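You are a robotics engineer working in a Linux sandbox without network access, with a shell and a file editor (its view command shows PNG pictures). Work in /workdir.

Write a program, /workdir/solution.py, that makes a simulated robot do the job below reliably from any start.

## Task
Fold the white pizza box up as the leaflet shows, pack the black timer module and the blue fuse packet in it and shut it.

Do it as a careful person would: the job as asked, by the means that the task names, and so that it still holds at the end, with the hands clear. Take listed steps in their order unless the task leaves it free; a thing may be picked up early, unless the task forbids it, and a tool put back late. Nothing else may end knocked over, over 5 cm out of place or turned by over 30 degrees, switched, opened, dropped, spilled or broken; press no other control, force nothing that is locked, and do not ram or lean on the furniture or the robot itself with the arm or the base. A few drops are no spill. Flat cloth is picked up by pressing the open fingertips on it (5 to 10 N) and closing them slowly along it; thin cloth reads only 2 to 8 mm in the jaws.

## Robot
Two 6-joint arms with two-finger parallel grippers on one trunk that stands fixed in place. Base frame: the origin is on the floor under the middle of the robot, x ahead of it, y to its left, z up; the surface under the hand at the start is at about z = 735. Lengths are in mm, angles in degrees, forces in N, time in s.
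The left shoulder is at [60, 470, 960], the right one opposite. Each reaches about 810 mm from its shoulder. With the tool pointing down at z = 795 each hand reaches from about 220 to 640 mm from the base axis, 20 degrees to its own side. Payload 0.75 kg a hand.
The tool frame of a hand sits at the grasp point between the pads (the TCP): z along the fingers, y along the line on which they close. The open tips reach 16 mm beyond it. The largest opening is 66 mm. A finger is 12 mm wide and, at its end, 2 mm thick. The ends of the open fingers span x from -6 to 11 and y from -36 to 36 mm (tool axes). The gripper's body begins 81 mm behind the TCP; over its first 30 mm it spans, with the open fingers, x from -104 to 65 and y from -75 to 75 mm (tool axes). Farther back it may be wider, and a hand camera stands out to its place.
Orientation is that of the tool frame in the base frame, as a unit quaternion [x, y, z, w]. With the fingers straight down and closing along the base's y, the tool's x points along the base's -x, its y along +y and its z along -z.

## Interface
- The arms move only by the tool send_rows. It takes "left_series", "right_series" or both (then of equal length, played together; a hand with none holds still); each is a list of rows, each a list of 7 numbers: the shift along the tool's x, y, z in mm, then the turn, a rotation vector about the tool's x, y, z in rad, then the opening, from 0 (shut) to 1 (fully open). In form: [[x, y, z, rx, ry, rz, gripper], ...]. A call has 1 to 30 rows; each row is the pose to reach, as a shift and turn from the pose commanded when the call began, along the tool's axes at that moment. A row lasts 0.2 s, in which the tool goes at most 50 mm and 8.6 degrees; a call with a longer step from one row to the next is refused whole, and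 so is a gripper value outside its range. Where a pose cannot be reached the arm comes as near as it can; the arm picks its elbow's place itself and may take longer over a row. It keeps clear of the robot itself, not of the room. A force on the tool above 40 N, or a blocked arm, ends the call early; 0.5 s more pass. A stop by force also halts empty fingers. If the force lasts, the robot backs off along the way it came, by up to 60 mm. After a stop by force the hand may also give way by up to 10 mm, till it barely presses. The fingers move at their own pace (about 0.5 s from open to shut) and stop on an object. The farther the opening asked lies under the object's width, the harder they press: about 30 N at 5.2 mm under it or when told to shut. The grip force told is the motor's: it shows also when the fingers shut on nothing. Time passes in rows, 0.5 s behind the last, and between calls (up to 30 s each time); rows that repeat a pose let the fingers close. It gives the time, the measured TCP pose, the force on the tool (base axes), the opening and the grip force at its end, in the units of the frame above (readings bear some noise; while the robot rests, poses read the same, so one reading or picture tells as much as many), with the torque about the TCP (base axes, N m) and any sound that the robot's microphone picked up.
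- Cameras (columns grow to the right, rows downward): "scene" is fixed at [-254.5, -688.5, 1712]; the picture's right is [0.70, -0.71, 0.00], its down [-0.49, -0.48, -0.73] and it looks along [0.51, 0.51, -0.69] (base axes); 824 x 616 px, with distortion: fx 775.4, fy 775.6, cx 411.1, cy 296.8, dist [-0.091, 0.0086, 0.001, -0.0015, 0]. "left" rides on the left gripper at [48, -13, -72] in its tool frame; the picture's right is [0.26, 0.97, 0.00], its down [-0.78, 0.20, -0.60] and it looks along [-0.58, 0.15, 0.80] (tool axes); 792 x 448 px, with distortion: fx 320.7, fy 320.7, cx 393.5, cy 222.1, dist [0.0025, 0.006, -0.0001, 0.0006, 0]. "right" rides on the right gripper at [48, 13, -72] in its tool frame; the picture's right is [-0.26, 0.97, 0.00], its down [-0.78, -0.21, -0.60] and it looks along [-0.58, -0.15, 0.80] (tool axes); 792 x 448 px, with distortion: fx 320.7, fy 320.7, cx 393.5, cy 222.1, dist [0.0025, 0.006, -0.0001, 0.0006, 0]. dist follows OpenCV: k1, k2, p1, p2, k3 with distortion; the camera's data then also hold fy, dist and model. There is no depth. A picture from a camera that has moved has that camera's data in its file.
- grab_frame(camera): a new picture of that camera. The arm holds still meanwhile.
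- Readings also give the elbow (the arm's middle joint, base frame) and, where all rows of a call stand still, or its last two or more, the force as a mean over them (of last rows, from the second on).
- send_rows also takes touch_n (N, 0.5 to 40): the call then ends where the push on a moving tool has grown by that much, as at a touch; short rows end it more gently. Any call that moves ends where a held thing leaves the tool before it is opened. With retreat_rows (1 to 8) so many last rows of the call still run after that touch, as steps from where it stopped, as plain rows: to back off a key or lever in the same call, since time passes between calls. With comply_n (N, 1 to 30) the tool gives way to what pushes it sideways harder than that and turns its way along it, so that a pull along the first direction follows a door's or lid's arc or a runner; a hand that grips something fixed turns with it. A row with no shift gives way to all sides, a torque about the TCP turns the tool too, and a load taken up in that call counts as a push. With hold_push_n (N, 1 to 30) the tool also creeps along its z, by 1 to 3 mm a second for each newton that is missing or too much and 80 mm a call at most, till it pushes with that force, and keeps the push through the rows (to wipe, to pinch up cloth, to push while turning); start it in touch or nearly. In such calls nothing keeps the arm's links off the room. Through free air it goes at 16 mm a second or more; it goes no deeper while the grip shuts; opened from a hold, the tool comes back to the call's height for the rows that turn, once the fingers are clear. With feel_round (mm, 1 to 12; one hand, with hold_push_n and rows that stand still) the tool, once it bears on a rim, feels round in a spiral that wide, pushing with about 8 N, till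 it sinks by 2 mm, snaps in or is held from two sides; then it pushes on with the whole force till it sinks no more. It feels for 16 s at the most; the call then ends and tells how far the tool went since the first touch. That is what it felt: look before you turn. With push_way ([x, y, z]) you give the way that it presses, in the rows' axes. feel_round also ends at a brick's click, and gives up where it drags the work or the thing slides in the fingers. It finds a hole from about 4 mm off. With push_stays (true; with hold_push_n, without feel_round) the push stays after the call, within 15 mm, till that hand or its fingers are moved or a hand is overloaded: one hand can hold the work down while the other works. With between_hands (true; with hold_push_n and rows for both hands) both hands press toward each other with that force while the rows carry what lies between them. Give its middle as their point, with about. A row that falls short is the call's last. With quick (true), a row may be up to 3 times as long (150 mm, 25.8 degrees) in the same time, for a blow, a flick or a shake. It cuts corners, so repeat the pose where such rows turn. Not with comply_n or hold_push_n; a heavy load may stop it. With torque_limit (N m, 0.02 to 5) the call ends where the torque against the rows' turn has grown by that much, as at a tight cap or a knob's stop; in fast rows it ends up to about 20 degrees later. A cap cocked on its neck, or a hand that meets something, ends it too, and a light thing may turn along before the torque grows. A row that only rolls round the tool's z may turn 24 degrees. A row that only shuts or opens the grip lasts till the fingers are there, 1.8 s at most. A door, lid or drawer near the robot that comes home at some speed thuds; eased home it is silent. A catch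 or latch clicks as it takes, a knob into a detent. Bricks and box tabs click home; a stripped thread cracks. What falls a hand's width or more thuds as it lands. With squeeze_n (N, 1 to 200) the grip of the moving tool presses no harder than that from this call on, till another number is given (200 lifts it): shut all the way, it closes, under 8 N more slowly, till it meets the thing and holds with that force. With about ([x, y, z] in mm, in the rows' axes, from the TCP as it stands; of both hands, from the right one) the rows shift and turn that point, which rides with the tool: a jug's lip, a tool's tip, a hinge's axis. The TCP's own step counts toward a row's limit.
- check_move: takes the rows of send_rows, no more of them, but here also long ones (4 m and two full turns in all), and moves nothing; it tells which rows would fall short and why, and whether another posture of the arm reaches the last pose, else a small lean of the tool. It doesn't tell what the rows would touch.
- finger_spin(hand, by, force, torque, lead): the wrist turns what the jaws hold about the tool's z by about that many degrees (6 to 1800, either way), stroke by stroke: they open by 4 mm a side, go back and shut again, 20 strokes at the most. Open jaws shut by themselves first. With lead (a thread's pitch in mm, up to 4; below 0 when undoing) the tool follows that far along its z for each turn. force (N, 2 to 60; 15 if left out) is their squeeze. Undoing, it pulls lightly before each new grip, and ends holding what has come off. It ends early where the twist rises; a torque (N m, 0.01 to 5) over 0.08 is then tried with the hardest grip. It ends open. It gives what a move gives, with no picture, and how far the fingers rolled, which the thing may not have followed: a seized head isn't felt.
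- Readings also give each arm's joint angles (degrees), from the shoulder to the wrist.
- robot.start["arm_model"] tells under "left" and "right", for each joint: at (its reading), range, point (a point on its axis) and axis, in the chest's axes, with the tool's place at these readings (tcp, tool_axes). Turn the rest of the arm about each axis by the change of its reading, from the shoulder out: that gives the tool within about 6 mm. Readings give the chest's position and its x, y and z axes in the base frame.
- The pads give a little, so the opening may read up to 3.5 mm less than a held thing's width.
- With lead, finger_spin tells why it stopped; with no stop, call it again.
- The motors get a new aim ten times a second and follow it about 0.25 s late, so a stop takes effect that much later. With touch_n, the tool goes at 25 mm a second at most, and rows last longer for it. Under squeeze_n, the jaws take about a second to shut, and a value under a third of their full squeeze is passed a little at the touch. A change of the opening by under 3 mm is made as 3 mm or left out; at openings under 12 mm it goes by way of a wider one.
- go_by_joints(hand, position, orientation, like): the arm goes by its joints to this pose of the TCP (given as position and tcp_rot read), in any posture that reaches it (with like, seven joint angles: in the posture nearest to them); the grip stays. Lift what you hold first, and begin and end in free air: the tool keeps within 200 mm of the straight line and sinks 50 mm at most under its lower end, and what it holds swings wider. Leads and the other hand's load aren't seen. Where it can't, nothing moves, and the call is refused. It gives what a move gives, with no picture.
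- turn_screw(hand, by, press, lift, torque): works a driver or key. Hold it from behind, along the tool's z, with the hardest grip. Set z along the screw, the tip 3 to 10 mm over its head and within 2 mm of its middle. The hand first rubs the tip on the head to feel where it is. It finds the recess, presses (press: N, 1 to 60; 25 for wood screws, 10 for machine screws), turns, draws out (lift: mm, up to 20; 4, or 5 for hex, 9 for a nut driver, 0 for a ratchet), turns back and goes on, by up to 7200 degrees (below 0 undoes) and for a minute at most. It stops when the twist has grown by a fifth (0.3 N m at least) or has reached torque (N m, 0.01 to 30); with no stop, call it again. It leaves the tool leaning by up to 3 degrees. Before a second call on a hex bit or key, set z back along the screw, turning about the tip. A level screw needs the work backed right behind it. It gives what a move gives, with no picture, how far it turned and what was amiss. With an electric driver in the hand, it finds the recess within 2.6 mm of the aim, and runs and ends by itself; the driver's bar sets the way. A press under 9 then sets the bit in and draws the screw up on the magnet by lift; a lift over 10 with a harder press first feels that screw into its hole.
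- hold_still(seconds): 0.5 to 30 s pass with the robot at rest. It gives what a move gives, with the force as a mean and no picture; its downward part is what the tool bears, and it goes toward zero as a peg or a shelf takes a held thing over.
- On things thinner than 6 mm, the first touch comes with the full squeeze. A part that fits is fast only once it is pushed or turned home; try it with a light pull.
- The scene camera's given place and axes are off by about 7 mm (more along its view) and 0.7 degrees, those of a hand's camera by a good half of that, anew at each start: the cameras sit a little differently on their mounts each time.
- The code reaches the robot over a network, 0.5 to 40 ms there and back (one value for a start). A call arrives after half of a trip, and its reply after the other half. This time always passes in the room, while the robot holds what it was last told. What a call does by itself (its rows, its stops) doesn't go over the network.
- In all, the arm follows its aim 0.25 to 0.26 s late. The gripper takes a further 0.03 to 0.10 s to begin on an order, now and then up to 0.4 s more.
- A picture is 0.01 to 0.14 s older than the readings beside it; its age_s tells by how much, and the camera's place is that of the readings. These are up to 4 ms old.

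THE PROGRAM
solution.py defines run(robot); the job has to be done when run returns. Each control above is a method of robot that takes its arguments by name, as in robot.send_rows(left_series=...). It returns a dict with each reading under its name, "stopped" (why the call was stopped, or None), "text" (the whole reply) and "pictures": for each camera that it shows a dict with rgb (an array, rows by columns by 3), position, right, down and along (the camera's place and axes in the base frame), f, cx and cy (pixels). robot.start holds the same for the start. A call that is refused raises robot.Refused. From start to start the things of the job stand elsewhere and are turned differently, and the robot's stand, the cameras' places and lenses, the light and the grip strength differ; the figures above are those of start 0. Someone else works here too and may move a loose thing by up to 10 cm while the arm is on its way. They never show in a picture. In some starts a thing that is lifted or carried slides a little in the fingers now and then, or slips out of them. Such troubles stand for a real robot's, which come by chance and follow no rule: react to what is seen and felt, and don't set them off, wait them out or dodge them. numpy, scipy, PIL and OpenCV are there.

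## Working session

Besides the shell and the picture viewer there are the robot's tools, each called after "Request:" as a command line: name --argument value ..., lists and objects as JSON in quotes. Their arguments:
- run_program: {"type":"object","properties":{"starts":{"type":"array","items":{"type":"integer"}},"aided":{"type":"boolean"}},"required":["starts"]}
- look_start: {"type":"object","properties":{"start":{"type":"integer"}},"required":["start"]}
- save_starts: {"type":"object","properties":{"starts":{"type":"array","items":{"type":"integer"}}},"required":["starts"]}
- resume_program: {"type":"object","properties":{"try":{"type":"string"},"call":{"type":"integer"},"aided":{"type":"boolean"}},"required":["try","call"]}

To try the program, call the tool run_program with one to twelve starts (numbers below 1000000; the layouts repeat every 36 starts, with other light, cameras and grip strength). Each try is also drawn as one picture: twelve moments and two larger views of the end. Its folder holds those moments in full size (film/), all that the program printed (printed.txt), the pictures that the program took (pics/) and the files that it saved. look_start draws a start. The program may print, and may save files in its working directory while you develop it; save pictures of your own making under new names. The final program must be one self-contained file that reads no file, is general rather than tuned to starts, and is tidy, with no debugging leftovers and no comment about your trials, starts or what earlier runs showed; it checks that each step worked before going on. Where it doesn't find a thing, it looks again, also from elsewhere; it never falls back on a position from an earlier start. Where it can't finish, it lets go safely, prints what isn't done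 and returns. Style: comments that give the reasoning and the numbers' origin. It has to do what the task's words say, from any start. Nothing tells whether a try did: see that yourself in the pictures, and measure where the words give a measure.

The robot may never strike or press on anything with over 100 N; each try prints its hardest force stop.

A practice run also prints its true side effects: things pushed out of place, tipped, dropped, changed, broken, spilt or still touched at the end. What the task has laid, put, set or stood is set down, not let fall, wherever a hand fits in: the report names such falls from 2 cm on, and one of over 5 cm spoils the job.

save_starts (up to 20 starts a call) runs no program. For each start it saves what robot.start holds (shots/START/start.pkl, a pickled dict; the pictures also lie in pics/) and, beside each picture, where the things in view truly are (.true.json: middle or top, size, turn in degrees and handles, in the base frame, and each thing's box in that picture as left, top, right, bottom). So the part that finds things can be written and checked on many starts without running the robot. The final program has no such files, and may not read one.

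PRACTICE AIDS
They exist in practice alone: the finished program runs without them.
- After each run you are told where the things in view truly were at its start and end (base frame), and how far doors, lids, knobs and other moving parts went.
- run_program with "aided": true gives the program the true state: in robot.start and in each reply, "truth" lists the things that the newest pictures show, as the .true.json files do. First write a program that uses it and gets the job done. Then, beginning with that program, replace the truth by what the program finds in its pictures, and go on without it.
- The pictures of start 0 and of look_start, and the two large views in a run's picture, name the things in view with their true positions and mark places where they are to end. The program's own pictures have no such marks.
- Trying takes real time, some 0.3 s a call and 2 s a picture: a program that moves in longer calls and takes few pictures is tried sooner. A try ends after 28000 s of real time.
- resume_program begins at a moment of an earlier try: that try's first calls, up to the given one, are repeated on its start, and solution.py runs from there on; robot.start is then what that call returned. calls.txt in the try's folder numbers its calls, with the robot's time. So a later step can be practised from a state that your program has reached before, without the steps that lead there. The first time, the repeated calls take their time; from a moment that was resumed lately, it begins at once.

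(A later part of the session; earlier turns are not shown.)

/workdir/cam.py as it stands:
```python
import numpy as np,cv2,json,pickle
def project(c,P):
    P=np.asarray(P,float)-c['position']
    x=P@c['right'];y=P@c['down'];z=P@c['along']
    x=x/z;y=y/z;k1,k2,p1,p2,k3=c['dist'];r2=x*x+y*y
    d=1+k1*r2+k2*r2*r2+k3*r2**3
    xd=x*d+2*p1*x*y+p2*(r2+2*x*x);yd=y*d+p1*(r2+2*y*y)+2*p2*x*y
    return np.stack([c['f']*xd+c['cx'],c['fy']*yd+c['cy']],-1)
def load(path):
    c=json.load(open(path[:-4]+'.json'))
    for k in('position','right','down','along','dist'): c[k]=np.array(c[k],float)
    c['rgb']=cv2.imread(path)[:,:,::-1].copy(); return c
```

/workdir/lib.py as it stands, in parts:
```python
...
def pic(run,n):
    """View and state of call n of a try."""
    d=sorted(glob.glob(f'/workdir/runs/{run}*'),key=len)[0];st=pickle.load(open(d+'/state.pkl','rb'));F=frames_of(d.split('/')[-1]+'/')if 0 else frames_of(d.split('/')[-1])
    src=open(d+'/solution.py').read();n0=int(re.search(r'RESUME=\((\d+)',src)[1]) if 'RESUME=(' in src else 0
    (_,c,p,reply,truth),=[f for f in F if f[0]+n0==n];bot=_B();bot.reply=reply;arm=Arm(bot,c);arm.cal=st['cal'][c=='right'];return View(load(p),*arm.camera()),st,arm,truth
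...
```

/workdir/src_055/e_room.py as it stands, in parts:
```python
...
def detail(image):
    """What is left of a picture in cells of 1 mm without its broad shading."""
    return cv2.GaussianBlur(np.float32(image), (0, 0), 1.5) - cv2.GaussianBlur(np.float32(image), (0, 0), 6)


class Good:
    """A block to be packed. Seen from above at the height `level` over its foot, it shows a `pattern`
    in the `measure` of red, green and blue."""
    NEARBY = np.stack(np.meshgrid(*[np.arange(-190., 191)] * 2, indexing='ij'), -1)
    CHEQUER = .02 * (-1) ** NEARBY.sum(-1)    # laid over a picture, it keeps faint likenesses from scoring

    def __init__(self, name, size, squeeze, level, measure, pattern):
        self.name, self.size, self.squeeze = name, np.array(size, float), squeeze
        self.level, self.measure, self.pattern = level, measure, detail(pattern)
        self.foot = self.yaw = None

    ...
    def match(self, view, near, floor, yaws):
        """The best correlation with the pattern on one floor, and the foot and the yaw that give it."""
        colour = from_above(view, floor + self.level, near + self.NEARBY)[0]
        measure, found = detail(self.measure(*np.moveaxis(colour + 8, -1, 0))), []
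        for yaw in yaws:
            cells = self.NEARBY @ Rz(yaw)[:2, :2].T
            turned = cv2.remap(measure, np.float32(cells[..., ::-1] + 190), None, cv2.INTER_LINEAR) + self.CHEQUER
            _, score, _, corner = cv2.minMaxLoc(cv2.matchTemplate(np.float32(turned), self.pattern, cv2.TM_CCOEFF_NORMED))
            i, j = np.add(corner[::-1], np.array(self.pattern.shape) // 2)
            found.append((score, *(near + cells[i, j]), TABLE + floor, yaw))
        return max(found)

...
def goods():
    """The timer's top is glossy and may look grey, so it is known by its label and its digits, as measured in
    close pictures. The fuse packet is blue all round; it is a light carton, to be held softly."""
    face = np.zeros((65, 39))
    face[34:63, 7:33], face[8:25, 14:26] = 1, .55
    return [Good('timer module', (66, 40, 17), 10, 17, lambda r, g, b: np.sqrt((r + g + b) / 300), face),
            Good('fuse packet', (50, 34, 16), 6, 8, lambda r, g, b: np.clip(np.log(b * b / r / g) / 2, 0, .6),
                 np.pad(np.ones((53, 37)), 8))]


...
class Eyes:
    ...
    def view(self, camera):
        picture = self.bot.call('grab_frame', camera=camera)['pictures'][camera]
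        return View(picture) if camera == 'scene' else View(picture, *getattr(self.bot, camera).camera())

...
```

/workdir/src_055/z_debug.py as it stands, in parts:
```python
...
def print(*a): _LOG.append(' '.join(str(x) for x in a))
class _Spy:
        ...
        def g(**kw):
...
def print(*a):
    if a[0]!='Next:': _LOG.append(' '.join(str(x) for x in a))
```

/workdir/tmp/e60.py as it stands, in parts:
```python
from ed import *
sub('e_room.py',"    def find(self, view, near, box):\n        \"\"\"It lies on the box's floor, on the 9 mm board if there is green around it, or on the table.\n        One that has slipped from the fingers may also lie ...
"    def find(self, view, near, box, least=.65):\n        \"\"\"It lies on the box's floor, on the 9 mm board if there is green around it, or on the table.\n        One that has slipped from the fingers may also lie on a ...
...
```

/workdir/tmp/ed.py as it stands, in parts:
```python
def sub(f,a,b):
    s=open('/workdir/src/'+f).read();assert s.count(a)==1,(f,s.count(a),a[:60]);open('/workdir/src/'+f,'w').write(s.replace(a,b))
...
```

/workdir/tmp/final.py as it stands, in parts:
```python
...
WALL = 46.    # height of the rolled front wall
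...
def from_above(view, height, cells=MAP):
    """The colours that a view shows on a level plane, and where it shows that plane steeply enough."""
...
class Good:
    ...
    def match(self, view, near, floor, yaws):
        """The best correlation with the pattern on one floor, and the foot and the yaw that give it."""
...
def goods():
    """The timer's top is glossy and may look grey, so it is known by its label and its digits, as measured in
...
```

View /workdir/tmp/o.png

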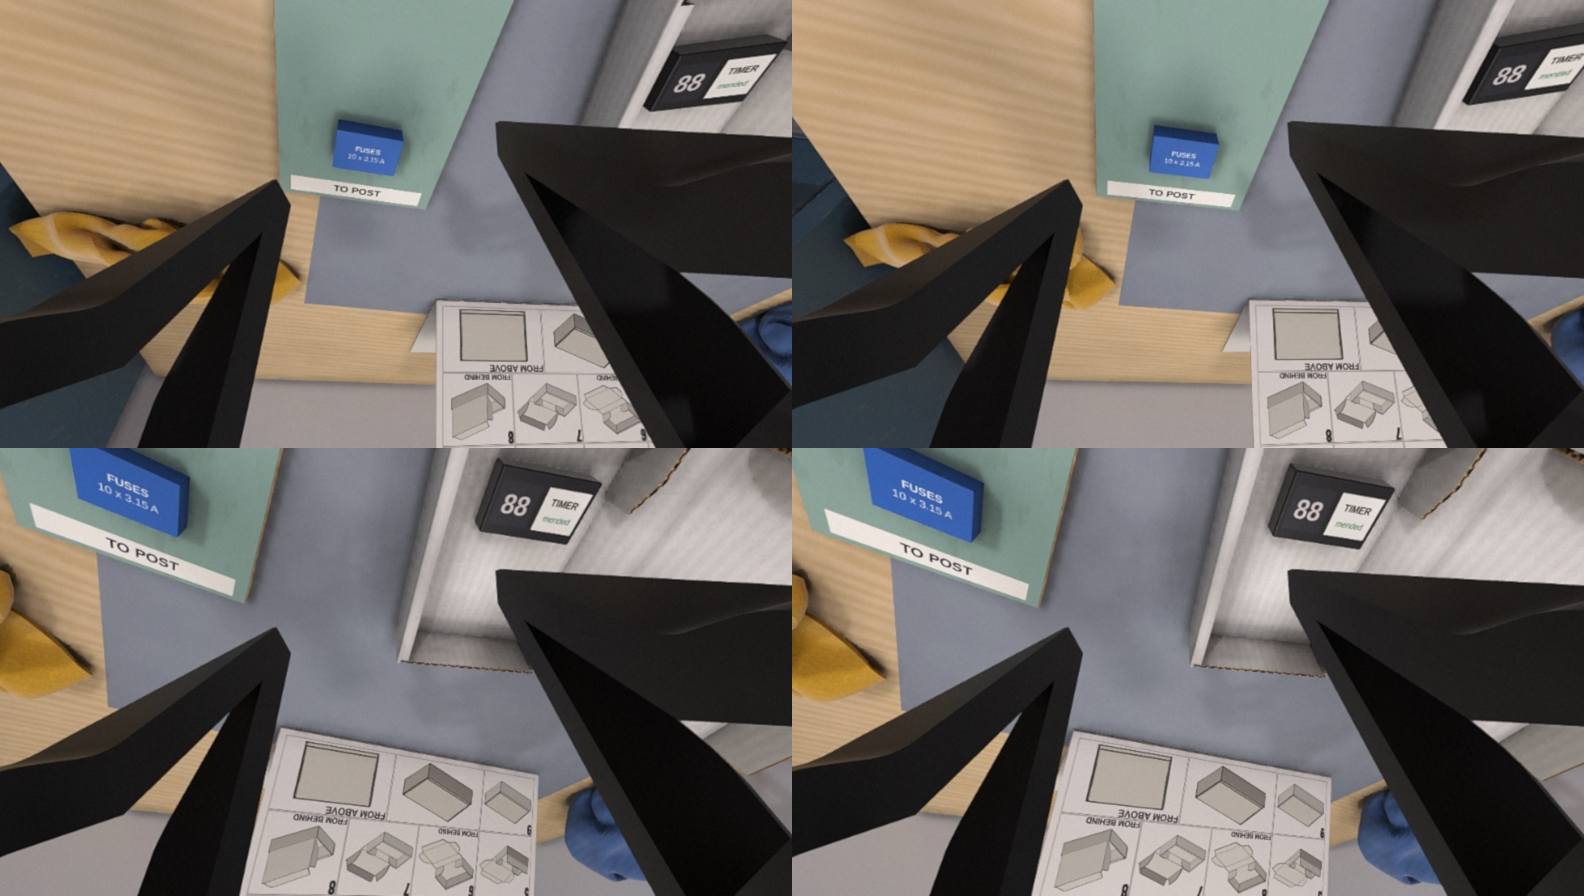

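```bash
cd /workdir && cat tmp/t57.py; cat > tmp/t60.py <<'E'
from lib import *
v,st,arm,T=pic('055_start40',442);g=goods()[1];near=st['room']['board'];print(near,T['blue fuse packet']['centre'])
for fl in(0,5,9,WALL): print(fl,np.round(g.match(v,near,fl,range(0,360,8)),2))
c=from_above(v,17,near+g.NEARBY)[0];m=g.measure(*np.moveaxis(c+8,-1,0))
cv2.imwrite('tmp/o.png',cv2.resize(np.hstack([np.uint8(c[...,::-1]),np.uint8(np.dstack([m]*3)*400)]),None,fx=2,fy=2))
E
./py tmp/t60.py
```

```text
from lib import *
import lib;from lib import _B
lib.print=lambda *a:None
from multiprocessing import Pool
cv2.setNumThreads(1)
def one(d):
    run=d.split('/')[-1];st=pickle.load(open(d+'/state.pkl','rb'));F=frames_of(run) ;out=[];seen=set()
    if 'g' not in st: return out
    a,b=[Box(p) for p in st['g']]
    marks=sorted(n for n,m in st['marks'].items() if m[3]>=6)
    for n,c,p,reply,truth in F:
        if c!='right' or not marks or n<marks[0] or n-2 in st['marks'] or n in st.get('glances',{}): continue
        m=max(k for k in st['marks'] if k<n)
        if st['marks'][m][3] not in (6,7) or reply['right_grip_width']<55 or reply['left_position'][1]<300: continue
        bot=_B();bot.reply=reply;arm=Arm(bot,c);arm.cal=st['cal'][1];box=Box(*st['truth'][m]);v=None
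        for g,name in zip(goods(),('black timer module','blue fuse packet')):
            e=truth[name];t=b.origin+b.R@a.R.T@(np.array(e['centre'],float)-a.origin)
            key=(name,*np.round(arm.camera()[0]/25),*np.round(t/15))
            if key in seen: continue
            seen.add(key);v=v or View(load(p),*arm.camera());g.foot,g.yaw=t,e['yaw'];px=v.project(g.corners())
            c0=v.project(t);aimed=(px>0).all() and abs(c0[0]-396)<90 and c0[1]<170
            if not aimed and n%3: continue
            ok=g.find(v,t+[20,-15,0],box)
            out.append((run[9:],n,name[:3],bool(aimed),round(float(g.misfit)),None if not ok else np.round(g.foot+Z*g.size[2]/2-t),round(float(v.p[2]-735)),np.round(box.local(t))))
    return out
if __name__=='__main__':
    with Pool(2) as P: R=sum(P.map(one,sorted(glob.glob('/workdir/runs/05[23]_*')),1),[])
    pickle.dump(R,open('tmp/t57.pkl','wb'))
    for nm in('bla','blu'):
        r=[x for x in R if x[2]==nm];ok=[x for x in r if x[3] and x[5] is not None and norm(x[5])<15];E=np.array([x[5] for x in ok])
        print(nm,'aimed',sum(x[3] for x in r),'right',len(ok),'score pct',np.percentile([x[4] for x in ok],[0,5,20,50]),'err',np.percentile(norm(E[:,:2],axis=1),[50,90,100]),'floor wrong',[(x[0],x[1],x[5][2]) for x in ok if abs(x[5][2])>4])
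        print(' low',[(x[0],x[1],x[4]) for x in ok if x[4]<72])
        print(' false',sorted([(x[4],x[0],x[1]) for x in r if x[5] is not None and norm(x[5])>=15])[::-1][:12])
        print(' missed',[(x[0],x[1],x[4]) for x in r if x[3] and (x[5] is None or norm(x[5])>=15)])
[ 396. -272.] [433.0, -285.0, 752.0]
0 [   0.6  452.2 -278.   735.   272. ]
5 [   0.6  447.2 -278.2  740.   272. ]
9 [   0.6  444.3 -279.3  744.   272. ]
46.0 [   0.6  417.6 -289.3  781.   272. ]
```

View /workdir/tmp/o.png

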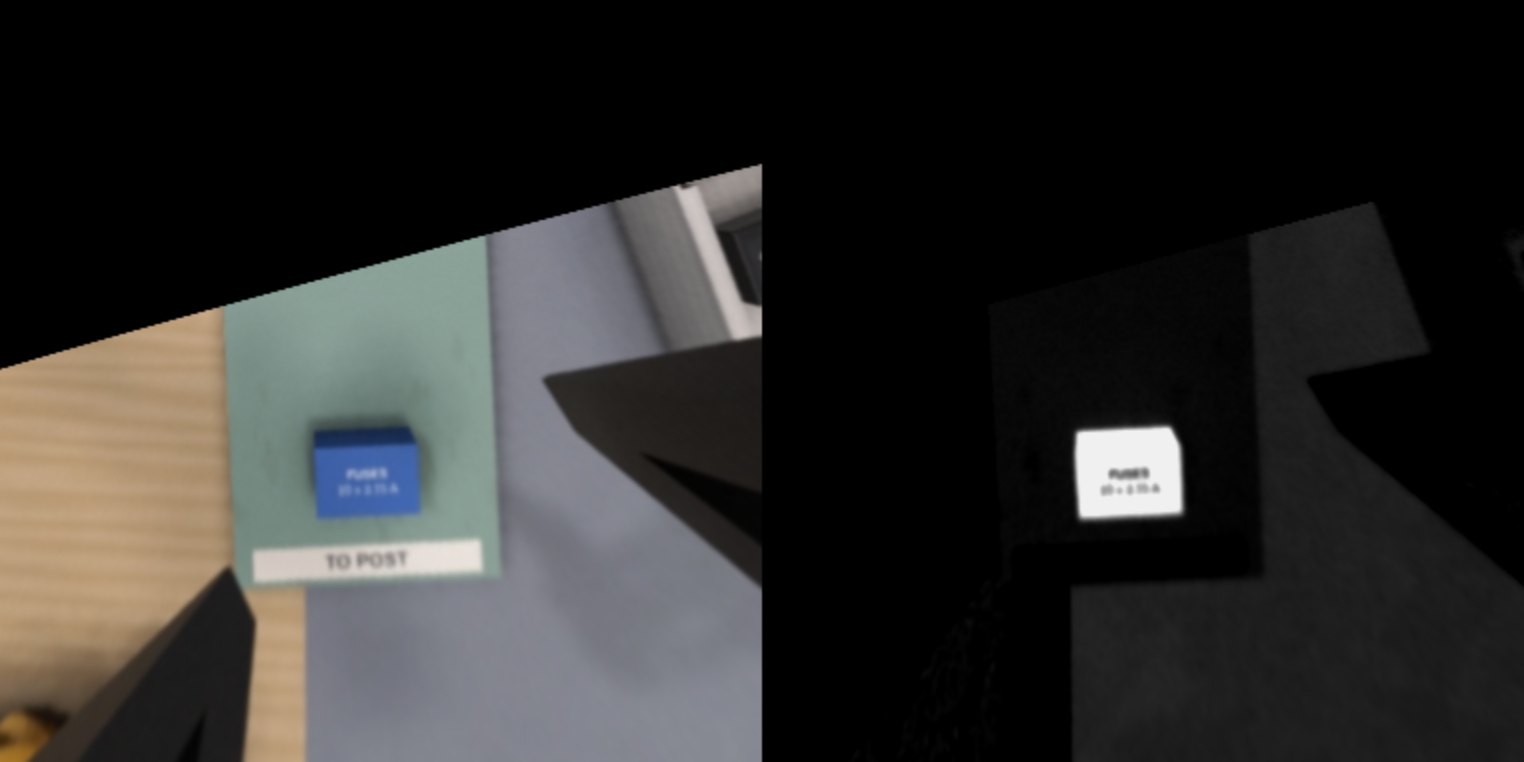

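```bash
cd /workdir && cat tmp/ed.py && cd tmp && cat > e.py <<'E'
from ed import *
sub('e_room.py','''    """A block to be packed. Seen from above at the height `level` over its foot, it shows a `pattern`
    in the `measure` of red, green and blue."""''','''    """A block to be packed. Seen from above it shows a `pattern` in the `measure` of red, green and blue.
    Only what shows at all of its `levels` counts, which takes its sides out of a slanting view."""''')
sub('e_room.py','squeeze, level, measure, pattern):','squeeze, levels, measure, pattern):')
sub('e_room.py','self.level, self.measure, self.pattern = level, measure','self.levels, self.measure, self.pattern = levels, measure')
sub('e_room.py','''        colour = from_above(view, floor + self.level, near + self.NEARBY)[0]
        measure, found = detail(self.measure(*np.moveaxis(colour + 8, -1, 0))), []
''','''        colour = np.array([from_above(view, floor + level, near + self.NEARBY)[0] for level in self.levels])
        measure, found = detail(self.measure(*np.moveaxis(colour + 8, -1, 0)).min(0)), []
''')
sub('e_room.py',"10, 17, lambda","10, [17], lambda")
sub('e_room.py',"6, 8, lambda","6, [0, 16], lambda")
sub('e_room.py',"np.ones((53, 37))","np.ones((51, 35))")
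E
python3 e.py && cd .. && sed -i 's/ok=g.find(v,t+\[20,-15,0\],box)/S=[];m0=g.match;g.match=lambda *a:(S.append(m0(*a)),S[-1])[1];ok=g.find(v,t+[20,-15,0],box);g.misfit=100*max(s[0] for s in S[2:])/; s/05\[23\]_/05[235]_/' tmp/t57.py && time OMP_NUM_THREADS=1 ./py tmp/t57.py
```

```text
def sub(f,a,b):
    s=open('/workdir/src/'+f).read();assert s.count(a)==1,(f,s.count(a),a[:60]);open('/workdir/src/'+f,'w').write(s.replace(a,b))
def between(f,a,z,b):
    s=open('/workdir/src/'+f).read();assert s.count(a)==1,(f,s.count(a),a[:60]);i=s.index(a);j=s.index(z,i+len(a)) if z else len(s);open('/workdir/src/'+f,'w').write(s[:i]+b+s[j:])
bla aimed 128 right 123 score pct [77. 80. 86. 89.] err [1.  2.2 9.2] floor wrong [('61', 632, np.float64(-6.0)), ('61', 665, np.float64(-6.0)), ('61', 669, np.float64(-6.0)), ('63', 465, np.float64(9.0))]
 low []
 false [(80, '57', 561), (78, '40', 492), (72, '56', 519), (69, '59', 594), (66, '70', 552)]
 missed [('51', 529, 54), ('51', 551, 52), ('51', 553, 56), ('51', 573, 56), ('70', 480, 65)]
blu aimed 101 right 100 score pct [67. 83. 87. 89.] err [1.  1.4 2.2] floor wrong [('58', 657, np.float64(-10.0)), ('58', 676, np.float64(-9.0))]
 low [('58', 676, 67)]
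 false []
 missed [('58', 621, 60)]
real	1m55.612s
user	3m34.791s
sys	0m6.224s
```

```bash
cd /workdir && for a in "53 654 677" "66 597 648" "70 560 571" "71 522 548"; do set -- $a; echo == $1; ./py tmp/t20.py 055_start$1 $2 $3 x | grep -v grab | cut -c1-200; done
```

```text
== 53
654 send_ 4/0 t1473 | [  1.9 197.5  81.2] w60 F[-3.2  1.6  0.9] | [  0.1 -60.5  45.5] w0 F[-2.  -1.3 19.4] l1 lf54 llw97 rlw92 ls90 rs89
655 send_ 30/0 t1480 | [-4.  36.6 68.8] w60 F[ 4.2 -3.3  1.1] | [ -0.4 -60.7  44.7] w0 F[-2.1 -2.4 20.3] bw91 l58 lf54 llw97 rlw92
656 send_ 7/0 t1482 | [-2.9 42.3 49.1] w54 F[-2.1  3.5  4.8] | [  0.3 -61.2  44.7] w0 F[-2.  -2.3 21.6] bw91 l64 lf53 llw97 rlw92
657 send_ 0/10 t1484 | [-1.7 42.2 49.6] w54 F[-1.3  1.4  4.4] | [  1.9 -70.  117.2] w0 F[ 0.3  0.3 -2.7] bw91 l63 lf44 llw97 rlw92 ls90 rs89
658 send_ 2/2 t1485 | [-1.7 42.2 49.6] w54 F[-0.9  1.   4.6] | [  1.2 -60.1 110.4] w0 F[-1.5 -1.6  1. ] bw91 l63 lf44 llw97 rlw92 ls90 rs89
659 send_ 2/2 t1486 | [-1.2 44.2 47.9] w54 F[-1.5 -0.7  3.3] | [  1.  -59.7 109.3] w0 F[-1.1 -1.3  1.1] bw91 l64 lf44 llw97 rlw92 ls90 rs89
660 send_ 2/2 t1487 | [ 0.2 45.8 48.4] w54 F[-0.4 -0.4  1.3] | [  0.8 -60.2 108. ] w0 F[-0.5 -0.5  1. ] bw91 l62 lf44 llw97 rlw92 ls90
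661 send_ 2/2 t1488 | [ 1.6 46.1 49.9] w54 F[ 1.3 -0.6 -0.6] | [  0.7 -60.5 107.7] w0 F[-1.6 -0.4 -0.9] bw91 l60 lf44 llw97 rlw92 ls90
662 send_ 2/2 t1489 | [ 2.1 46.5 50.5] w54 F[0.3 0.9 0.8] | [ -1.2 -60.9  99. ] w0 F[-0.7  0.1  0.9] bw91 l59 lf44 llw97 rlw92
663 send_ 2/2 t1490 | [ 1.8 46.8 49.7] w54 F[-1.4  1.5  1.5] | [ -0.7 -60.6  91. ] w0 F[-1.  -1.   3.2] bw90 l61 lf56 llw97 rlw92
664 send_ 2/2 t1491 | [ 0.7 46.  49.2] w54 F[-2.4  2.4  1.5] | [ -0.7 -59.4  84.5] w0 F[-2.7 -3.2  1.8] bw90 l62 lf64 llw97 rlw92
665 send_ 2/2 t1492 | [-0.6 43.8 48.9] w54 F[-3.7  4.8  1.9] | [  0.4 -57.5  77.6] w0 F[-2.8 -6.   2.6] bw89 l66 lf74 llw97 rlw92
666 send_ 2/2 t1493 | [-0.2 43.7 47.6] w54 F[-4.6  5.7  5.3] | [  0.9 -53.7  71.5] w0 F[-2.5 -7.5  1.8] bw89 l68 lf88 llw97 rlw92
667 send_ 2/2 t1494 | [-0.2 43.7 45.2] w54 F[-3.6  7.9  4.4] | [  2.3 -47.5  72.4] w0 F[-1.5 -9.8  3.1] bw85 l77 lf81 llw97 rlw92
668 send_ 2/2 t1495 | [ 0.5 44.1 45.5] w55 F[ 1.1  4.  -2.3] | [  2.8 -47.7  71.5] w0 F[ 0.7 -7.1  3.3] bw85 l78 lf79 llw96 rlw92
669 send_ 2/2 t1496 | [ 0.5 44.8 44.5] w54 F[-6.6  9.1  5.7] | [  2.6 -46.9  71.1] w0 F[-1.1 -8.4 12.9] bw85 l78 lf78 llw96 rlw92
670 send_ 2/2 t1496 | [ 1.1 44.6 44.6] w54 F[-6.   9.4  5.1] | [  2.7 -49.2  68.2] w0 F[-1.1 -7.4 12.4] bw85 l78 lf78 llw96 rlw92
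671 send_ 2/2 t1498 | [ 0.9 43.9 45.3] w55 F[-2.5  8.4 -2.1] | [  3.  -49.4  67.3] w0 F[-0.2 -7.6 12.3] bw85 l78 lf77 llw96 rlw92
672 send_ 2/2 t1498 | [ 0.9 43.9 45.3] w55 F[-2.1  8.5 -2.1] | [  3.  -49.2  67.5] w0 F[-0.3 -6.8 13.9] bw85 l78 lf77 llw96 rlw92
673 send_ 2/2 t1499 | [ 1.6 44.7 44.9] w54 F[-7.7 13.8  8.8] | [  2.9 -48.7  67.8] w0 F[ -5.6 -15.4  22.2] bw85 l78 lf77 llw96 rlw91
674 send_ 2/2 t1500 | [ 1.5 43.7 45.4] w54 F[-7.  12.9  8. ] | [  3.  -49.4  66.8] w0 F[ -3.9 -12.2  20.8] bw85 l78 lf77 llw96 rlw91
675 send_ 2/2 t1501 | [ 1.5 43.9 45.2] w54 F[-3.6 11.  10. ] | [  3.6 -49.5  67.1] w0 F[ -4.3 -10.9  20.7] bw85 l78 lf76 llw96 rlw91
676 send_ 2/2 t1502 | [ 1.6 43.8 44.9] w55 F[-2.  11.1 13.2] | [  3.6 -49.5  67.1] w0 F[ -6.2 -10.8  21.9] bw85 l78 lf76 llw96 rlw91
677 send_ 9/9 t1505 | [ -6.9  58.8 118.1] w66 F[-0.3 -0.8 -0.8] | [  3.1 -72.9 127.1] w14 F[-0.4  0.8 -1.4] bw59 l50 lf54 llw96 rlw91
== 66
597 send_ 4/0 t1347 | [  1.2 209.9  65.2] w60 F[-3.2  3.6  3.2] | [ -2.3 -58.8  45.2] w0 F[-1.9 -5.1 21.7] l1 lf53 llw101 rlw97 ls90 rs90
598 send_ 30/0 t1354 | [-2.1 30.  77.4] w60 F[ 2.5 -4.1  0.7] | [ -2.8 -58.   45.5] w0 F[-2.3 -4.2 21. ] bw91 l54 lf53 llw101 rlw97
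599 send_ 9/0 t1356 | [-3.5 44.7 48.1] w54 F[-3.8  3.7  6.2] | [ -2.8 -58.   45.5] w0 F[-2.3 -4.4 20.7] bw91 l63 lf53 llw101 rlw97
600 send_ 0/10 t1359 | [-3.2 43.9 48.3] w55 F[-1.1  1.7  4.3] | [ -1.  -69.2 115.1] w0 F[ 0.4 -1.4 -2.3] bw91 l62 lf42 llw101 rlw97 ls90 rs90
601 send_ 2/2 t1360 | [-3.2 43.9 48.3] w55 F[-2.5  1.6  3.6] | [  0.  -60.5 108.3] w0 F[-2.2 -2.3  1. ] bw91 l63 lf42 llw101 rlw97 ls90 rs90
602 send_ 2/2 t1360 | [-2.7 44.8 47.2] w54 F[1.1 0.3 2.8] | [  0.1 -58.8 109.9] w0 F[-2.2 -2.5  0.5] bw91 l62 lf42 llw101 rlw97 ls90 rs90
603 send_ 2/2 t1362 | [-1.4 45.3 49.4] w54 F[-0.3 -0.3 -0.6] | [ -0.1 -58.4 110.3] w0 F[-1.   0.2  1.1] bw91 l59 lf42 llw101 rlw97 ls90 rs90
604 send_ 2/2 t1362 | [-1.4 45.5 49.3] w54 F[-0.5  0.4 -0.7] | [ -0.4 -59.9 108.7] w0 F[0.  0.6 1.3] bw91 l59 lf42 llw101 rlw97 ls90 rs90
605 send_ 2/2 t1363 | [-0.2 45.8 49.6] w54 F[-0.7 -0.5 -0.9] | [ -1.7 -61.   98.9] w0 F[ 1.1 -0.3  1.2] bw90 l58 lf44 llw101 rlw97
606 send_ 2/2 t1364 | [ 2.  46.6 49.5] w54 F[-2.8  2.3 -0.5] | [ -1.4 -60.4  91.7] w0 F[ 0.5 -0.4  2.7] bw91 l59 lf56 llw101 rlw97
607 send_ 2/2 t1365 | [ 0.9 44.5 50.3] w54 F[-2.2  2.1  0.3] | [ -2.2 -60.1  83.3] w0 F[-2.8 -2.5  1.7] bw90 l62 lf63 llw101 rlw97
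608 send_ 2/2 t1366 | [ 0.6 45.8 47.5] w54 F[-2.1  3.3  3.8] | [ -2.  -56.8  76. ] w0 F[-1.9 -4.5  2.3] bw88 l67 lf69 llw101 rlw97
609 send_ 2/2 t1367 | [-0.1 45.1 48. ] w54 F[-1.8  4.4  2.1] | [ -1.6 -55.3  77.1] w0 F[-1.6 -4.5  0.5] bw88 l67 lf70 llw101 rlw97
610 send_ 2/2 t1368 | [ 0.8 43.9 48.8] w54 F[-1.6  6.4  2.8] | [ -0.9 -50.3  73.9] w0 F[-2.3 -6.6  1.9] bw86 l69 lf82 llw101 rlw97
611 send_ 2/2 t1369 | [ 1.6 44.  47. ] w54 F[-2.5  6.3  4.2] | [  0.2 -45.8  71.6] w0 F[-2.5 -8.8  4.1] bw84 l74 lf90 llw101 rlw97
612 send_ 2/2 t1370 | [ 1.  44.5 45.9] w54 F[-1.1  5.4  3.2] | [  0.4 -45.9  70.8] w0 F[-0.  -6.5  3.3] bw84 l74 lf90 llw101 rlw97
613 send_ 2/2 t1371 | [ 1.  44.1 43.7] w54 F[-2.5  4.8  2.9] | [ -0.8 -47.9  62.2] w0 F[ 0.2 -3.6  3.5] bw85 l78 lf89 llw100 rlw97
614 send_ 2/2 t1372 | [ 0.9 43.5 44.4] w54 F[-3.9  9.4  6.4] | [  1.1 -51.2  53.4] w0 F[-0.  -5.   4.5] bw86 l77 lf90 llw100 rlw97
615 send_ 2/2 t1373 | [ 0.6 41.9 44.7] w54 F[-4.   7.9  6.8] | [  1.6 -52.6  49. ] w0 F[ 1.5 -5.1  3.6] bw88 l74 lf93 llw100 rlw97
616 send_ 2/2 t1374 | [ 1.2 41.3 45.1] w55 F[-1.   5.1 12.3] | [  0.9 -52.9  48.1] w0 F[ 0.1 -4.3  1.6] bw89 l74 lf94 llw100 rlw97
617 send_ 2/2 t1375 | [ 0.9 41.9 45.1] w55 F[-0.8  4.  12.7] | [  0.7 -52.6  47.8] w0 F[-1.1 -6.9  2.4] bw88 l74 lf94 llw100 rlw97
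618 send_ 2/2 t1376 | [ 0.6 43.  44.7] w55 F[-0.7  4.8 14.1] | [  0.2 -51.7  48.3] w0 F[-1.1 -8.   1.3] bw87 l76 lf92 llw100 rlw97
619 send_ 4/4 t1377 | [ 1.9 41.1 45.2] w55 F[-5.1  6.5 10.7] | [ -0.8 -75.2  53.6] w0 F[ 2.   1.5 -3.1] bw89 l74 lf93 llw100 rlw97
620 send_ 8/0 t1379 | [ 2.8 39.3 44.2] w56 F[-3.3  6.2 35.9] | [ -1.5 -75.4  54. ] w0 F[ 3.   2.3 -1.7] bw91 l72 lf95 llw100 rlw97
621 hold_ 0/0 t1390 | [ 2.8 38.8 44.7] w56 F[-1.6  5.6 33.8] | [ -1.8 -76.6  53.9] w0 F[ 1.1  0.8 -1.2] bw91 l72 lf95 llw100 rlw97
622 send_ 13/13 t1393 | [-0.1 57.2 83.2] w54 F[ 2.9 -2.2 -1.9] | [ -2.  -76.4 115.1] w0 F[-0.8  0.3 -2. ] bw85 l78 lf88 llw100 rlw97
623 send_ 30/30 t1399 | [ -2.3 149.5 331.3] w66 F[-0.3  0.2 -2.7] | [  -1.6 -110.9  272.9] w66 F[ 1.8  1.2 -1.5] l78 lf88 llw100 rlw97 ls90 rs90
626 send_ 26/26 t1409 | [ 6.  65.  61.3] w54 F[-0.2 -0.7  1.5] | [  5.2 -56.8  68.9] w0 F[2.  0.1 2.2] bw85 l78 lf88 llw100 rlw97
628 send_ 0/6 t1411 | [ 5.5 65.4 60.8] w54 F[ 0.4 -0.3  1.8] | [  4.8 -59.3  45.6] w0 F[-0.8 -3.3 19.8] bw85 l78 lf89 llw100 rlw97
630 send_ 4/0 t1412 | [ 5.7 42.5 44.4] w54 F[-2.8  4.6  3.7] | [  4.8 -59.3  45.6] w0 F[-1.8 -4.4 20.4] bw85 l77 lf89 llw100 rlw97
631 send_ 8/0 t1415 | [ 6.4 39.  43.8] w56 F[-3.5  8.7 38. ] | [  5.1 -60.6  44.8] w0 F[-1.5 -1.9 20.1] bw91 l72 lf95 llw100 rlw97
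632 hold_ 0/0 t1425 | [ 7.1 39.  44.6] w56 F[-3.   6.5 33.7] | [  5.6 -60.2  45.3] w0 F[-1.9 -4.8 21.7] bw91 l72 lf96 llw100 rlw97
633 send_ 13/13 t1428 | [ 4.7 57.2 83.3] w54 F[ 2.6 -2.9 -2.1] | [ 10.  -56.8 107.3] w0 F[-0.6 -0.7 -2.4] bw85 l78 lf88 llw100 rlw97
634 send_ 30/30 t1435 | [ -4.2 111.5 240.4] w66 F[ 1.5 -0.9 -0.7] | [  -1.8 -109.3  271.7] w66 F[ 0.4 -0.5 -2.2] bw85 l78 lf88 llw100 rlw97 ls90
635 send_ 10/10 t1437 | [ -1.8 148.5 269.6] w66 F[ 0.8 -0.3 -1.9] | [  -2.6 -109.1  271.6] w66 F[ 1.3 -1.  -0.6] bw85 l78 lf88 llw100 rlw97
638 send_ 30/30 t1474 | [  8.8  61.2 106.9] w54 F[-1.4  1.4  0.8] | [  5.3 -59.   68.4] w0 F[0.7 0.6 1.6] bw85 l78 lf88 llw100 rlw97
639 send_ 3/3 t1475 | [ 7.1 63.1 57.9] w54 F[-1.1 -0.1  0.3] | [  4.7 -59.3  68. ] w0 F[0.8 0.9 1.7] bw85 l78 lf88 llw100 rlw97
641 send_ 0/6 t1477 | [ 6.6 63.8 56.7] w54 F[-1.5  0.4  1.3] | [  5.3 -63.2  44.4] w0 F[-1.6 -2.8 19. ] bw85 l78 lf88 llw100 rlw97
643 send_ 4/0 t1478 | [ 6.6 42.  45.8] w54 F[-5.2  6.6  5.2] | [  5.3 -63.2  44.4] w0 F[-1.2 -2.2 18.6] bw88 l74 lf92 rlw97 rs90
644 send_ 8/0 t1481 | [ 7.5 40.3 45.7] w55 F[-5.2 11.4 37.7] | [  5.3 -63.2  44.4] w0 F[-0.4 -1.8 18.3] bw91 l72 lf96 rlw97 rs90
645 hold_ 0/0 t1481 | [ 6.6 40.7 46.3] w54 F[-1.4  1.6  4.2] | [  5.8 -63.3  44.9] w0 F[ 0.5 -0.2  2.1] bw91 l72 lf95 rlw97 rs90
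646 send_ 13/13 t1484 | [ 18.6  48.7 134.4] w54 F[ 2.9 -2.9 -0.8] | [ 14.9 -55.2 133.7] w0 F[ 0.1 -0.3 -1.6] bw60 l51 lf56 llw100 rlw97
647 send_ 30/30 t1491 | [ -1.4 130.3 285. ] w66 F[ 2.9 -2.9  0.4] | [   1.4 -114.9  293.6] w66 F[ 0.2 -0.4 -1.4] bw52 l45 lf56 llw100 rlw97
648 send_ 8/8 t1493 | [  4.5 156.1 310.6] w66 F[ 2.9 -2.6  1.2] | [   1.7 -114.6  294.3] w66 F[ 0.4 -0.  -0.9] bw52 l45 lf56 llw100 rlw97 ls90
== 70
560 send_ 4/0 t1318 | [ -0.  211.7  64.8] w59 F[ 0.2 14.5 10.9] | [ -0.2 -59.4  47. ] w0 F[-1.8 -1.6 20.4] l-1 lf56 llw99 rlw96 ls89 rs89
561 send_ 30/0 t1325 | [-1.5 30.5 77.9] w60 F[ 1.2 -4.8  0.9] | [ -0.2 -59.4  47. ] w0 F[-2.5 -1.3 21.3] bw91 l54 lf56 llw99 rlw96
562 send_ 9/0 t1327 | [-1.1 47.1 49.1] w54 F[-1.4  9.3  8.4] | [ -0.6 -59.4  46.1] w0 F[-2.7 -1.7 21.2] bw91 l59 lf56 llw99 rlw96
563 send_ 0/10 t1330 | [-1.6 46.8 44.3] w54 F[-0.5  1.4 -0.1] | [  2.2 -75.1 114.1] w0 F[ 1.1 -1.4 -3.5] bw86 l38 lf51 llw99 rlw96
564 send_ 2/2 t1330 | [-0.6 46.8 44.3] w54 F[-0.4  2.3  1.3] | [  3.6 -69.4 110.6] w0 F[-1.1 -3.7  4.4] bw90 l40 lf51 llw99 rlw96
565 send_ 2/2 t1331 | [ 0.7 45.8 48.1] w54 F[ 0.3  1.8 -2. ] | [  2.1 -61.  110.5] w0 F[ 2.7 -4.5  3.9] bw91 l56 lf51 llw99 rlw96
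566 send_ 2/2 t1332 | [ 0.3 44.2 49.6] w54 F[ 0.7  0.5 -1.2] | [  1.7 -60.8 110.5] w0 F[ 1.2 -4.   3.7] bw91 l58 lf51 llw99 rlw96
567 send_ 2/2 t1333 | [ 0.  44.2 50.8] w54 F[-0.7  1.1 -1.1] | [  0.2 -59.5 109.7] w0 F[-0.3 -4.3  3.6] bw91 l60 lf51 llw99 rlw96
568 send_ 2/2 t1334 | [ 1.4 46.5 48.7] w54 F[ 1.3 -1.8  0.8] | [  1.  -59.4 100.3] w0 F[-1.  -4.5  5.7] bw90 l67 lf51 llw99 rlw96
569 send_ 2/2 t1335 | [ 1.8 47.3 48.1] w54 F[-0.3  5.9  2.1] | [  0.7 -61.6  90.8] w0 F[ 0.9 -4.7  4. ] bw91 l68 lf51 llw99 rlw96
570 send_ 2/2 t1336 | [ 2.4 44.9 51.3] w54 F[-0.2  7.3  4.2] | [ -0.5 -62.9  81. ] w0 F[ 0.2 -8.5  4.5] bw91 l66 lf56 llw99 rlw96
571 send_ 2/2 t1337 | [ 1.7 44.6 51.4] w54 F[ 1.1  8.7 10. ] | [ -0.6 -62.7  80.3] w0 F[ 0.  -9.5 -2. ] bw91 l66 lf56 llw99 rlw96
== 71
522 send_ 4/0 t1170 | [  2.2 212.1  63.7] w60 F[-3.3  5.2  4.6] | [  0.7 -59.1  46.2] w0 F[-1.7 -1.6 21.1] l5 lf53 rlw95 ls91 rs90
523 send_ 30/0 t1176 | [-1.8 27.6 77.8] w60 F[ 3.1 -3.6  0.4] | [  0.1 -59.1  45.6] w0 F[-2.2 -2.  20. ] bw91 l55 lf53 rlw95 rs90
524 send_ 9/0 t1178 | [-2.8 44.  48.2] w55 F[-3.9  6.6  6.8] | [  0.1 -59.1  45.6] w0 F[-3.2 -4.5 20.9] bw91 l62 lf53 rlw95 ls91
525 send_ 0/10 t1181 | [-2.3 43.9 47. ] w55 F[-1.9  1.   4.1] | [  0.9 -69.1 115.7] w0 F[ 0.  -1.3 -2.4] bw91 l63 lf42 rlw95 ls91 rs90
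526 send_ 2/2 t1182 | [-2.3 43.9 47. ] w55 F[-1.9  2.5  3.6] | [  1.6 -59.  108.8] w0 F[-2.1 -1.9  1.1] bw91 l64 lf42 rlw95 ls91 rs90
527 send_ 2/2 t1183 | [-1.5 44.2 47.5] w55 F[ 0.  -0.7  0.6] | [  1.7 -58.1 108.5] w0 F[-1.6 -2.2  1.5] bw91 l62 lf42 rlw95 ls91 rs90
528 send_ 2/2 t1184 | [ 1.8 43.7 51.9] w55 F[ 0.7 -1.5 -0.6] | [  2.4 -57.6 109. ] w0 F[-0.4 -0.7 -0.1] bw91 l56 lf42 rlw95 ls91 rs90
529 send_ 2/2 t1185 | [ 2.4 47.5 49.5] w55 F[ 0.  -0.7  3.3] | [  2.1 -58.1 108.6] w0 F[-0.8  0.1  1.8] bw90 l57 lf42 rlw95 ls91 rs90
530 send_ 2/2 t1186 | [ 3.  49.3 48.1] w55 F[ 0.9 -0.7  0.9] | [  1.5 -60.1  97.8] w0 F[ 0.3 -0.5  1.6] bw90 l58 lf52 rlw95 rs90
531 send_ 2/2 t1187 | [ 2.9 45.7 50.7] w55 F[-0.2  0.9 -1.3] | [  1.1 -60.9  97.1] w0 F[-1.3 -0.7  0.7] bw91 l58 lf52 rlw95 rs90
532 send_ 2/2 t1188 | [ 2.1 46.1 50.5] w55 F[-2.4  1.9  0.6] | [  1.9 -60.4  91.9] w0 F[-1.2 -1.   3.5] bw90 l60 lf58 rlw95 ls91
533 send_ 2/2 t1189 | [ 0.8 47.3 46. ] w55 F[-0.7  3.   1.8] | [  2.4 -59.3  84.6] w0 F[-2.8 -3.3  2.8] bw89 l64 lf64 rlw95 ls91
534 send_ 2/2 t1190 | [-0.1 45.  49.2] w55 F[ 0.5 -0.8 -2.2] | [  3.1 -57.5  84.9] w0 F[-2.1 -2.1  2.5] bw89 l64 lf66 rlw95 ls91
535 send_ 2/2 t1191 | [-0.4 44.  51.1] w55 F[-2.5  1.5 -0.4] | [  1.8 -53.9  78.6] w0 F[-1.8 -2.7  3.5] bw88 l67 lf68 rlw95 ls91
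536 send_ 2/2 t1192 | [-0.3 45.4 47.9] w55 F[0.4 0.  2.6] | [  2.2 -54.3  77.7] w0 F[-0.9 -2.   1. ] bw88 l68 lf66 rlw95 ls91
537 send_ 2/2 t1192 | [-0.5 45.3 46.7] w54 F[-2.2  5.3  2.2] | [  2.6 -52.1  71.9] w0 F[-2.1 -5.5  2.9] bw85 l74 lf68 rlw95 ls91
538 send_ 2/2 t1194 | [-0.2 45.9 46.2] w54 F[-0.6  5.8  2. ] | [  3.7 -48.9  69.9] w0 F[-2.1 -7.2  1.4] bw84 l75 lf79 rlw95 ls91
539 send_ 2/2 t1194 | [ 0.3 45.4 45.6] w55 F[-4.   8.   3.4] | [  2.8 -47.3  63.4] w0 F[ 1.8 -5.   3.4] bw85 l76 lf89 rlw95 ls91
540 send_ 2/2 t1195 | [ 0.5 43.9 45.3] w55 F[-4.6 10.1  5. ] | [  1.4 -49.9  55.7] w0 F[ 0.1 -4.9  5.2] bw86 l76 lf91 rlw95 ls91
541 send_ 2/2 t1196 | [ 0.3 41.3 45.7] w55 F[-4.8  9.2  7.3] | [  1.8 -52.3  48.4] w0 F[-0.1 -5.   4.4] bw91 l72 lf96 rlw95 ls91
542 send_ 2/2 t1197 | [ 0.3 41.5 45.6] w55 F[-1.7  5.1 12.1] | [  1.5 -52.7  48. ] w0 F[ 0.7 -6.3  2.6] bw91 l72 lf96 rlw95 ls91
543 send_ 2/2 t1198 | [ 0.2 41.9 45.1] w56 F[-1.4  4.1 14.3] | [  1.  -52.3  48.4] w0 F[-2.2 -8.9  2.5] bw90 l72 lf96 rlw95 ls91
544 send_ 2/2 t1199 | [ 0.4 42.1 45.5] w55 F[-0.9  5.8 15.4] | [  1.2 -51.2  49.1] w0 F[-1.  -8.5  1.3] bw90 l72 lf97 rlw95 ls91
545 send_ 4/4 t1200 | [ 1.5 41.3 45.9] w55 F[-3.3  4.4  6.4] | [ -0.2 -74.6  53.1] w0 F[ 1.5  2.  -2.1] bw89 l73 lf93 rlw95 ls91
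546 send_ 8/0 t1203 | [ 3.8 38.  45.1] w56 F[-2.4  5.9 34.1] | [ -0.7 -75.   53.3] w0 F[ 2.2  2.3 -3.2] bw91 l72 lf95 rlw95 ls91
547 hold_ 0/0 t1213 | [ 3.7 37.7 45.3] w57 F[-1.4  4.5 31.4] | [ -1.  -75.8  54.2] w0 F[ 0.2  1.  -2.3] bw91 l72 lf95 rlw95 ls91
548 send_ 13/13 t1216 | [ 0.8 58.2 82.2] w55 F[ 1.5 -3.5 -1.9] | [  1.2 -73.4 113.9] w0 F[-0.4  0.7 -2.2] bw61 l48 lf56 rlw95 ls91
```

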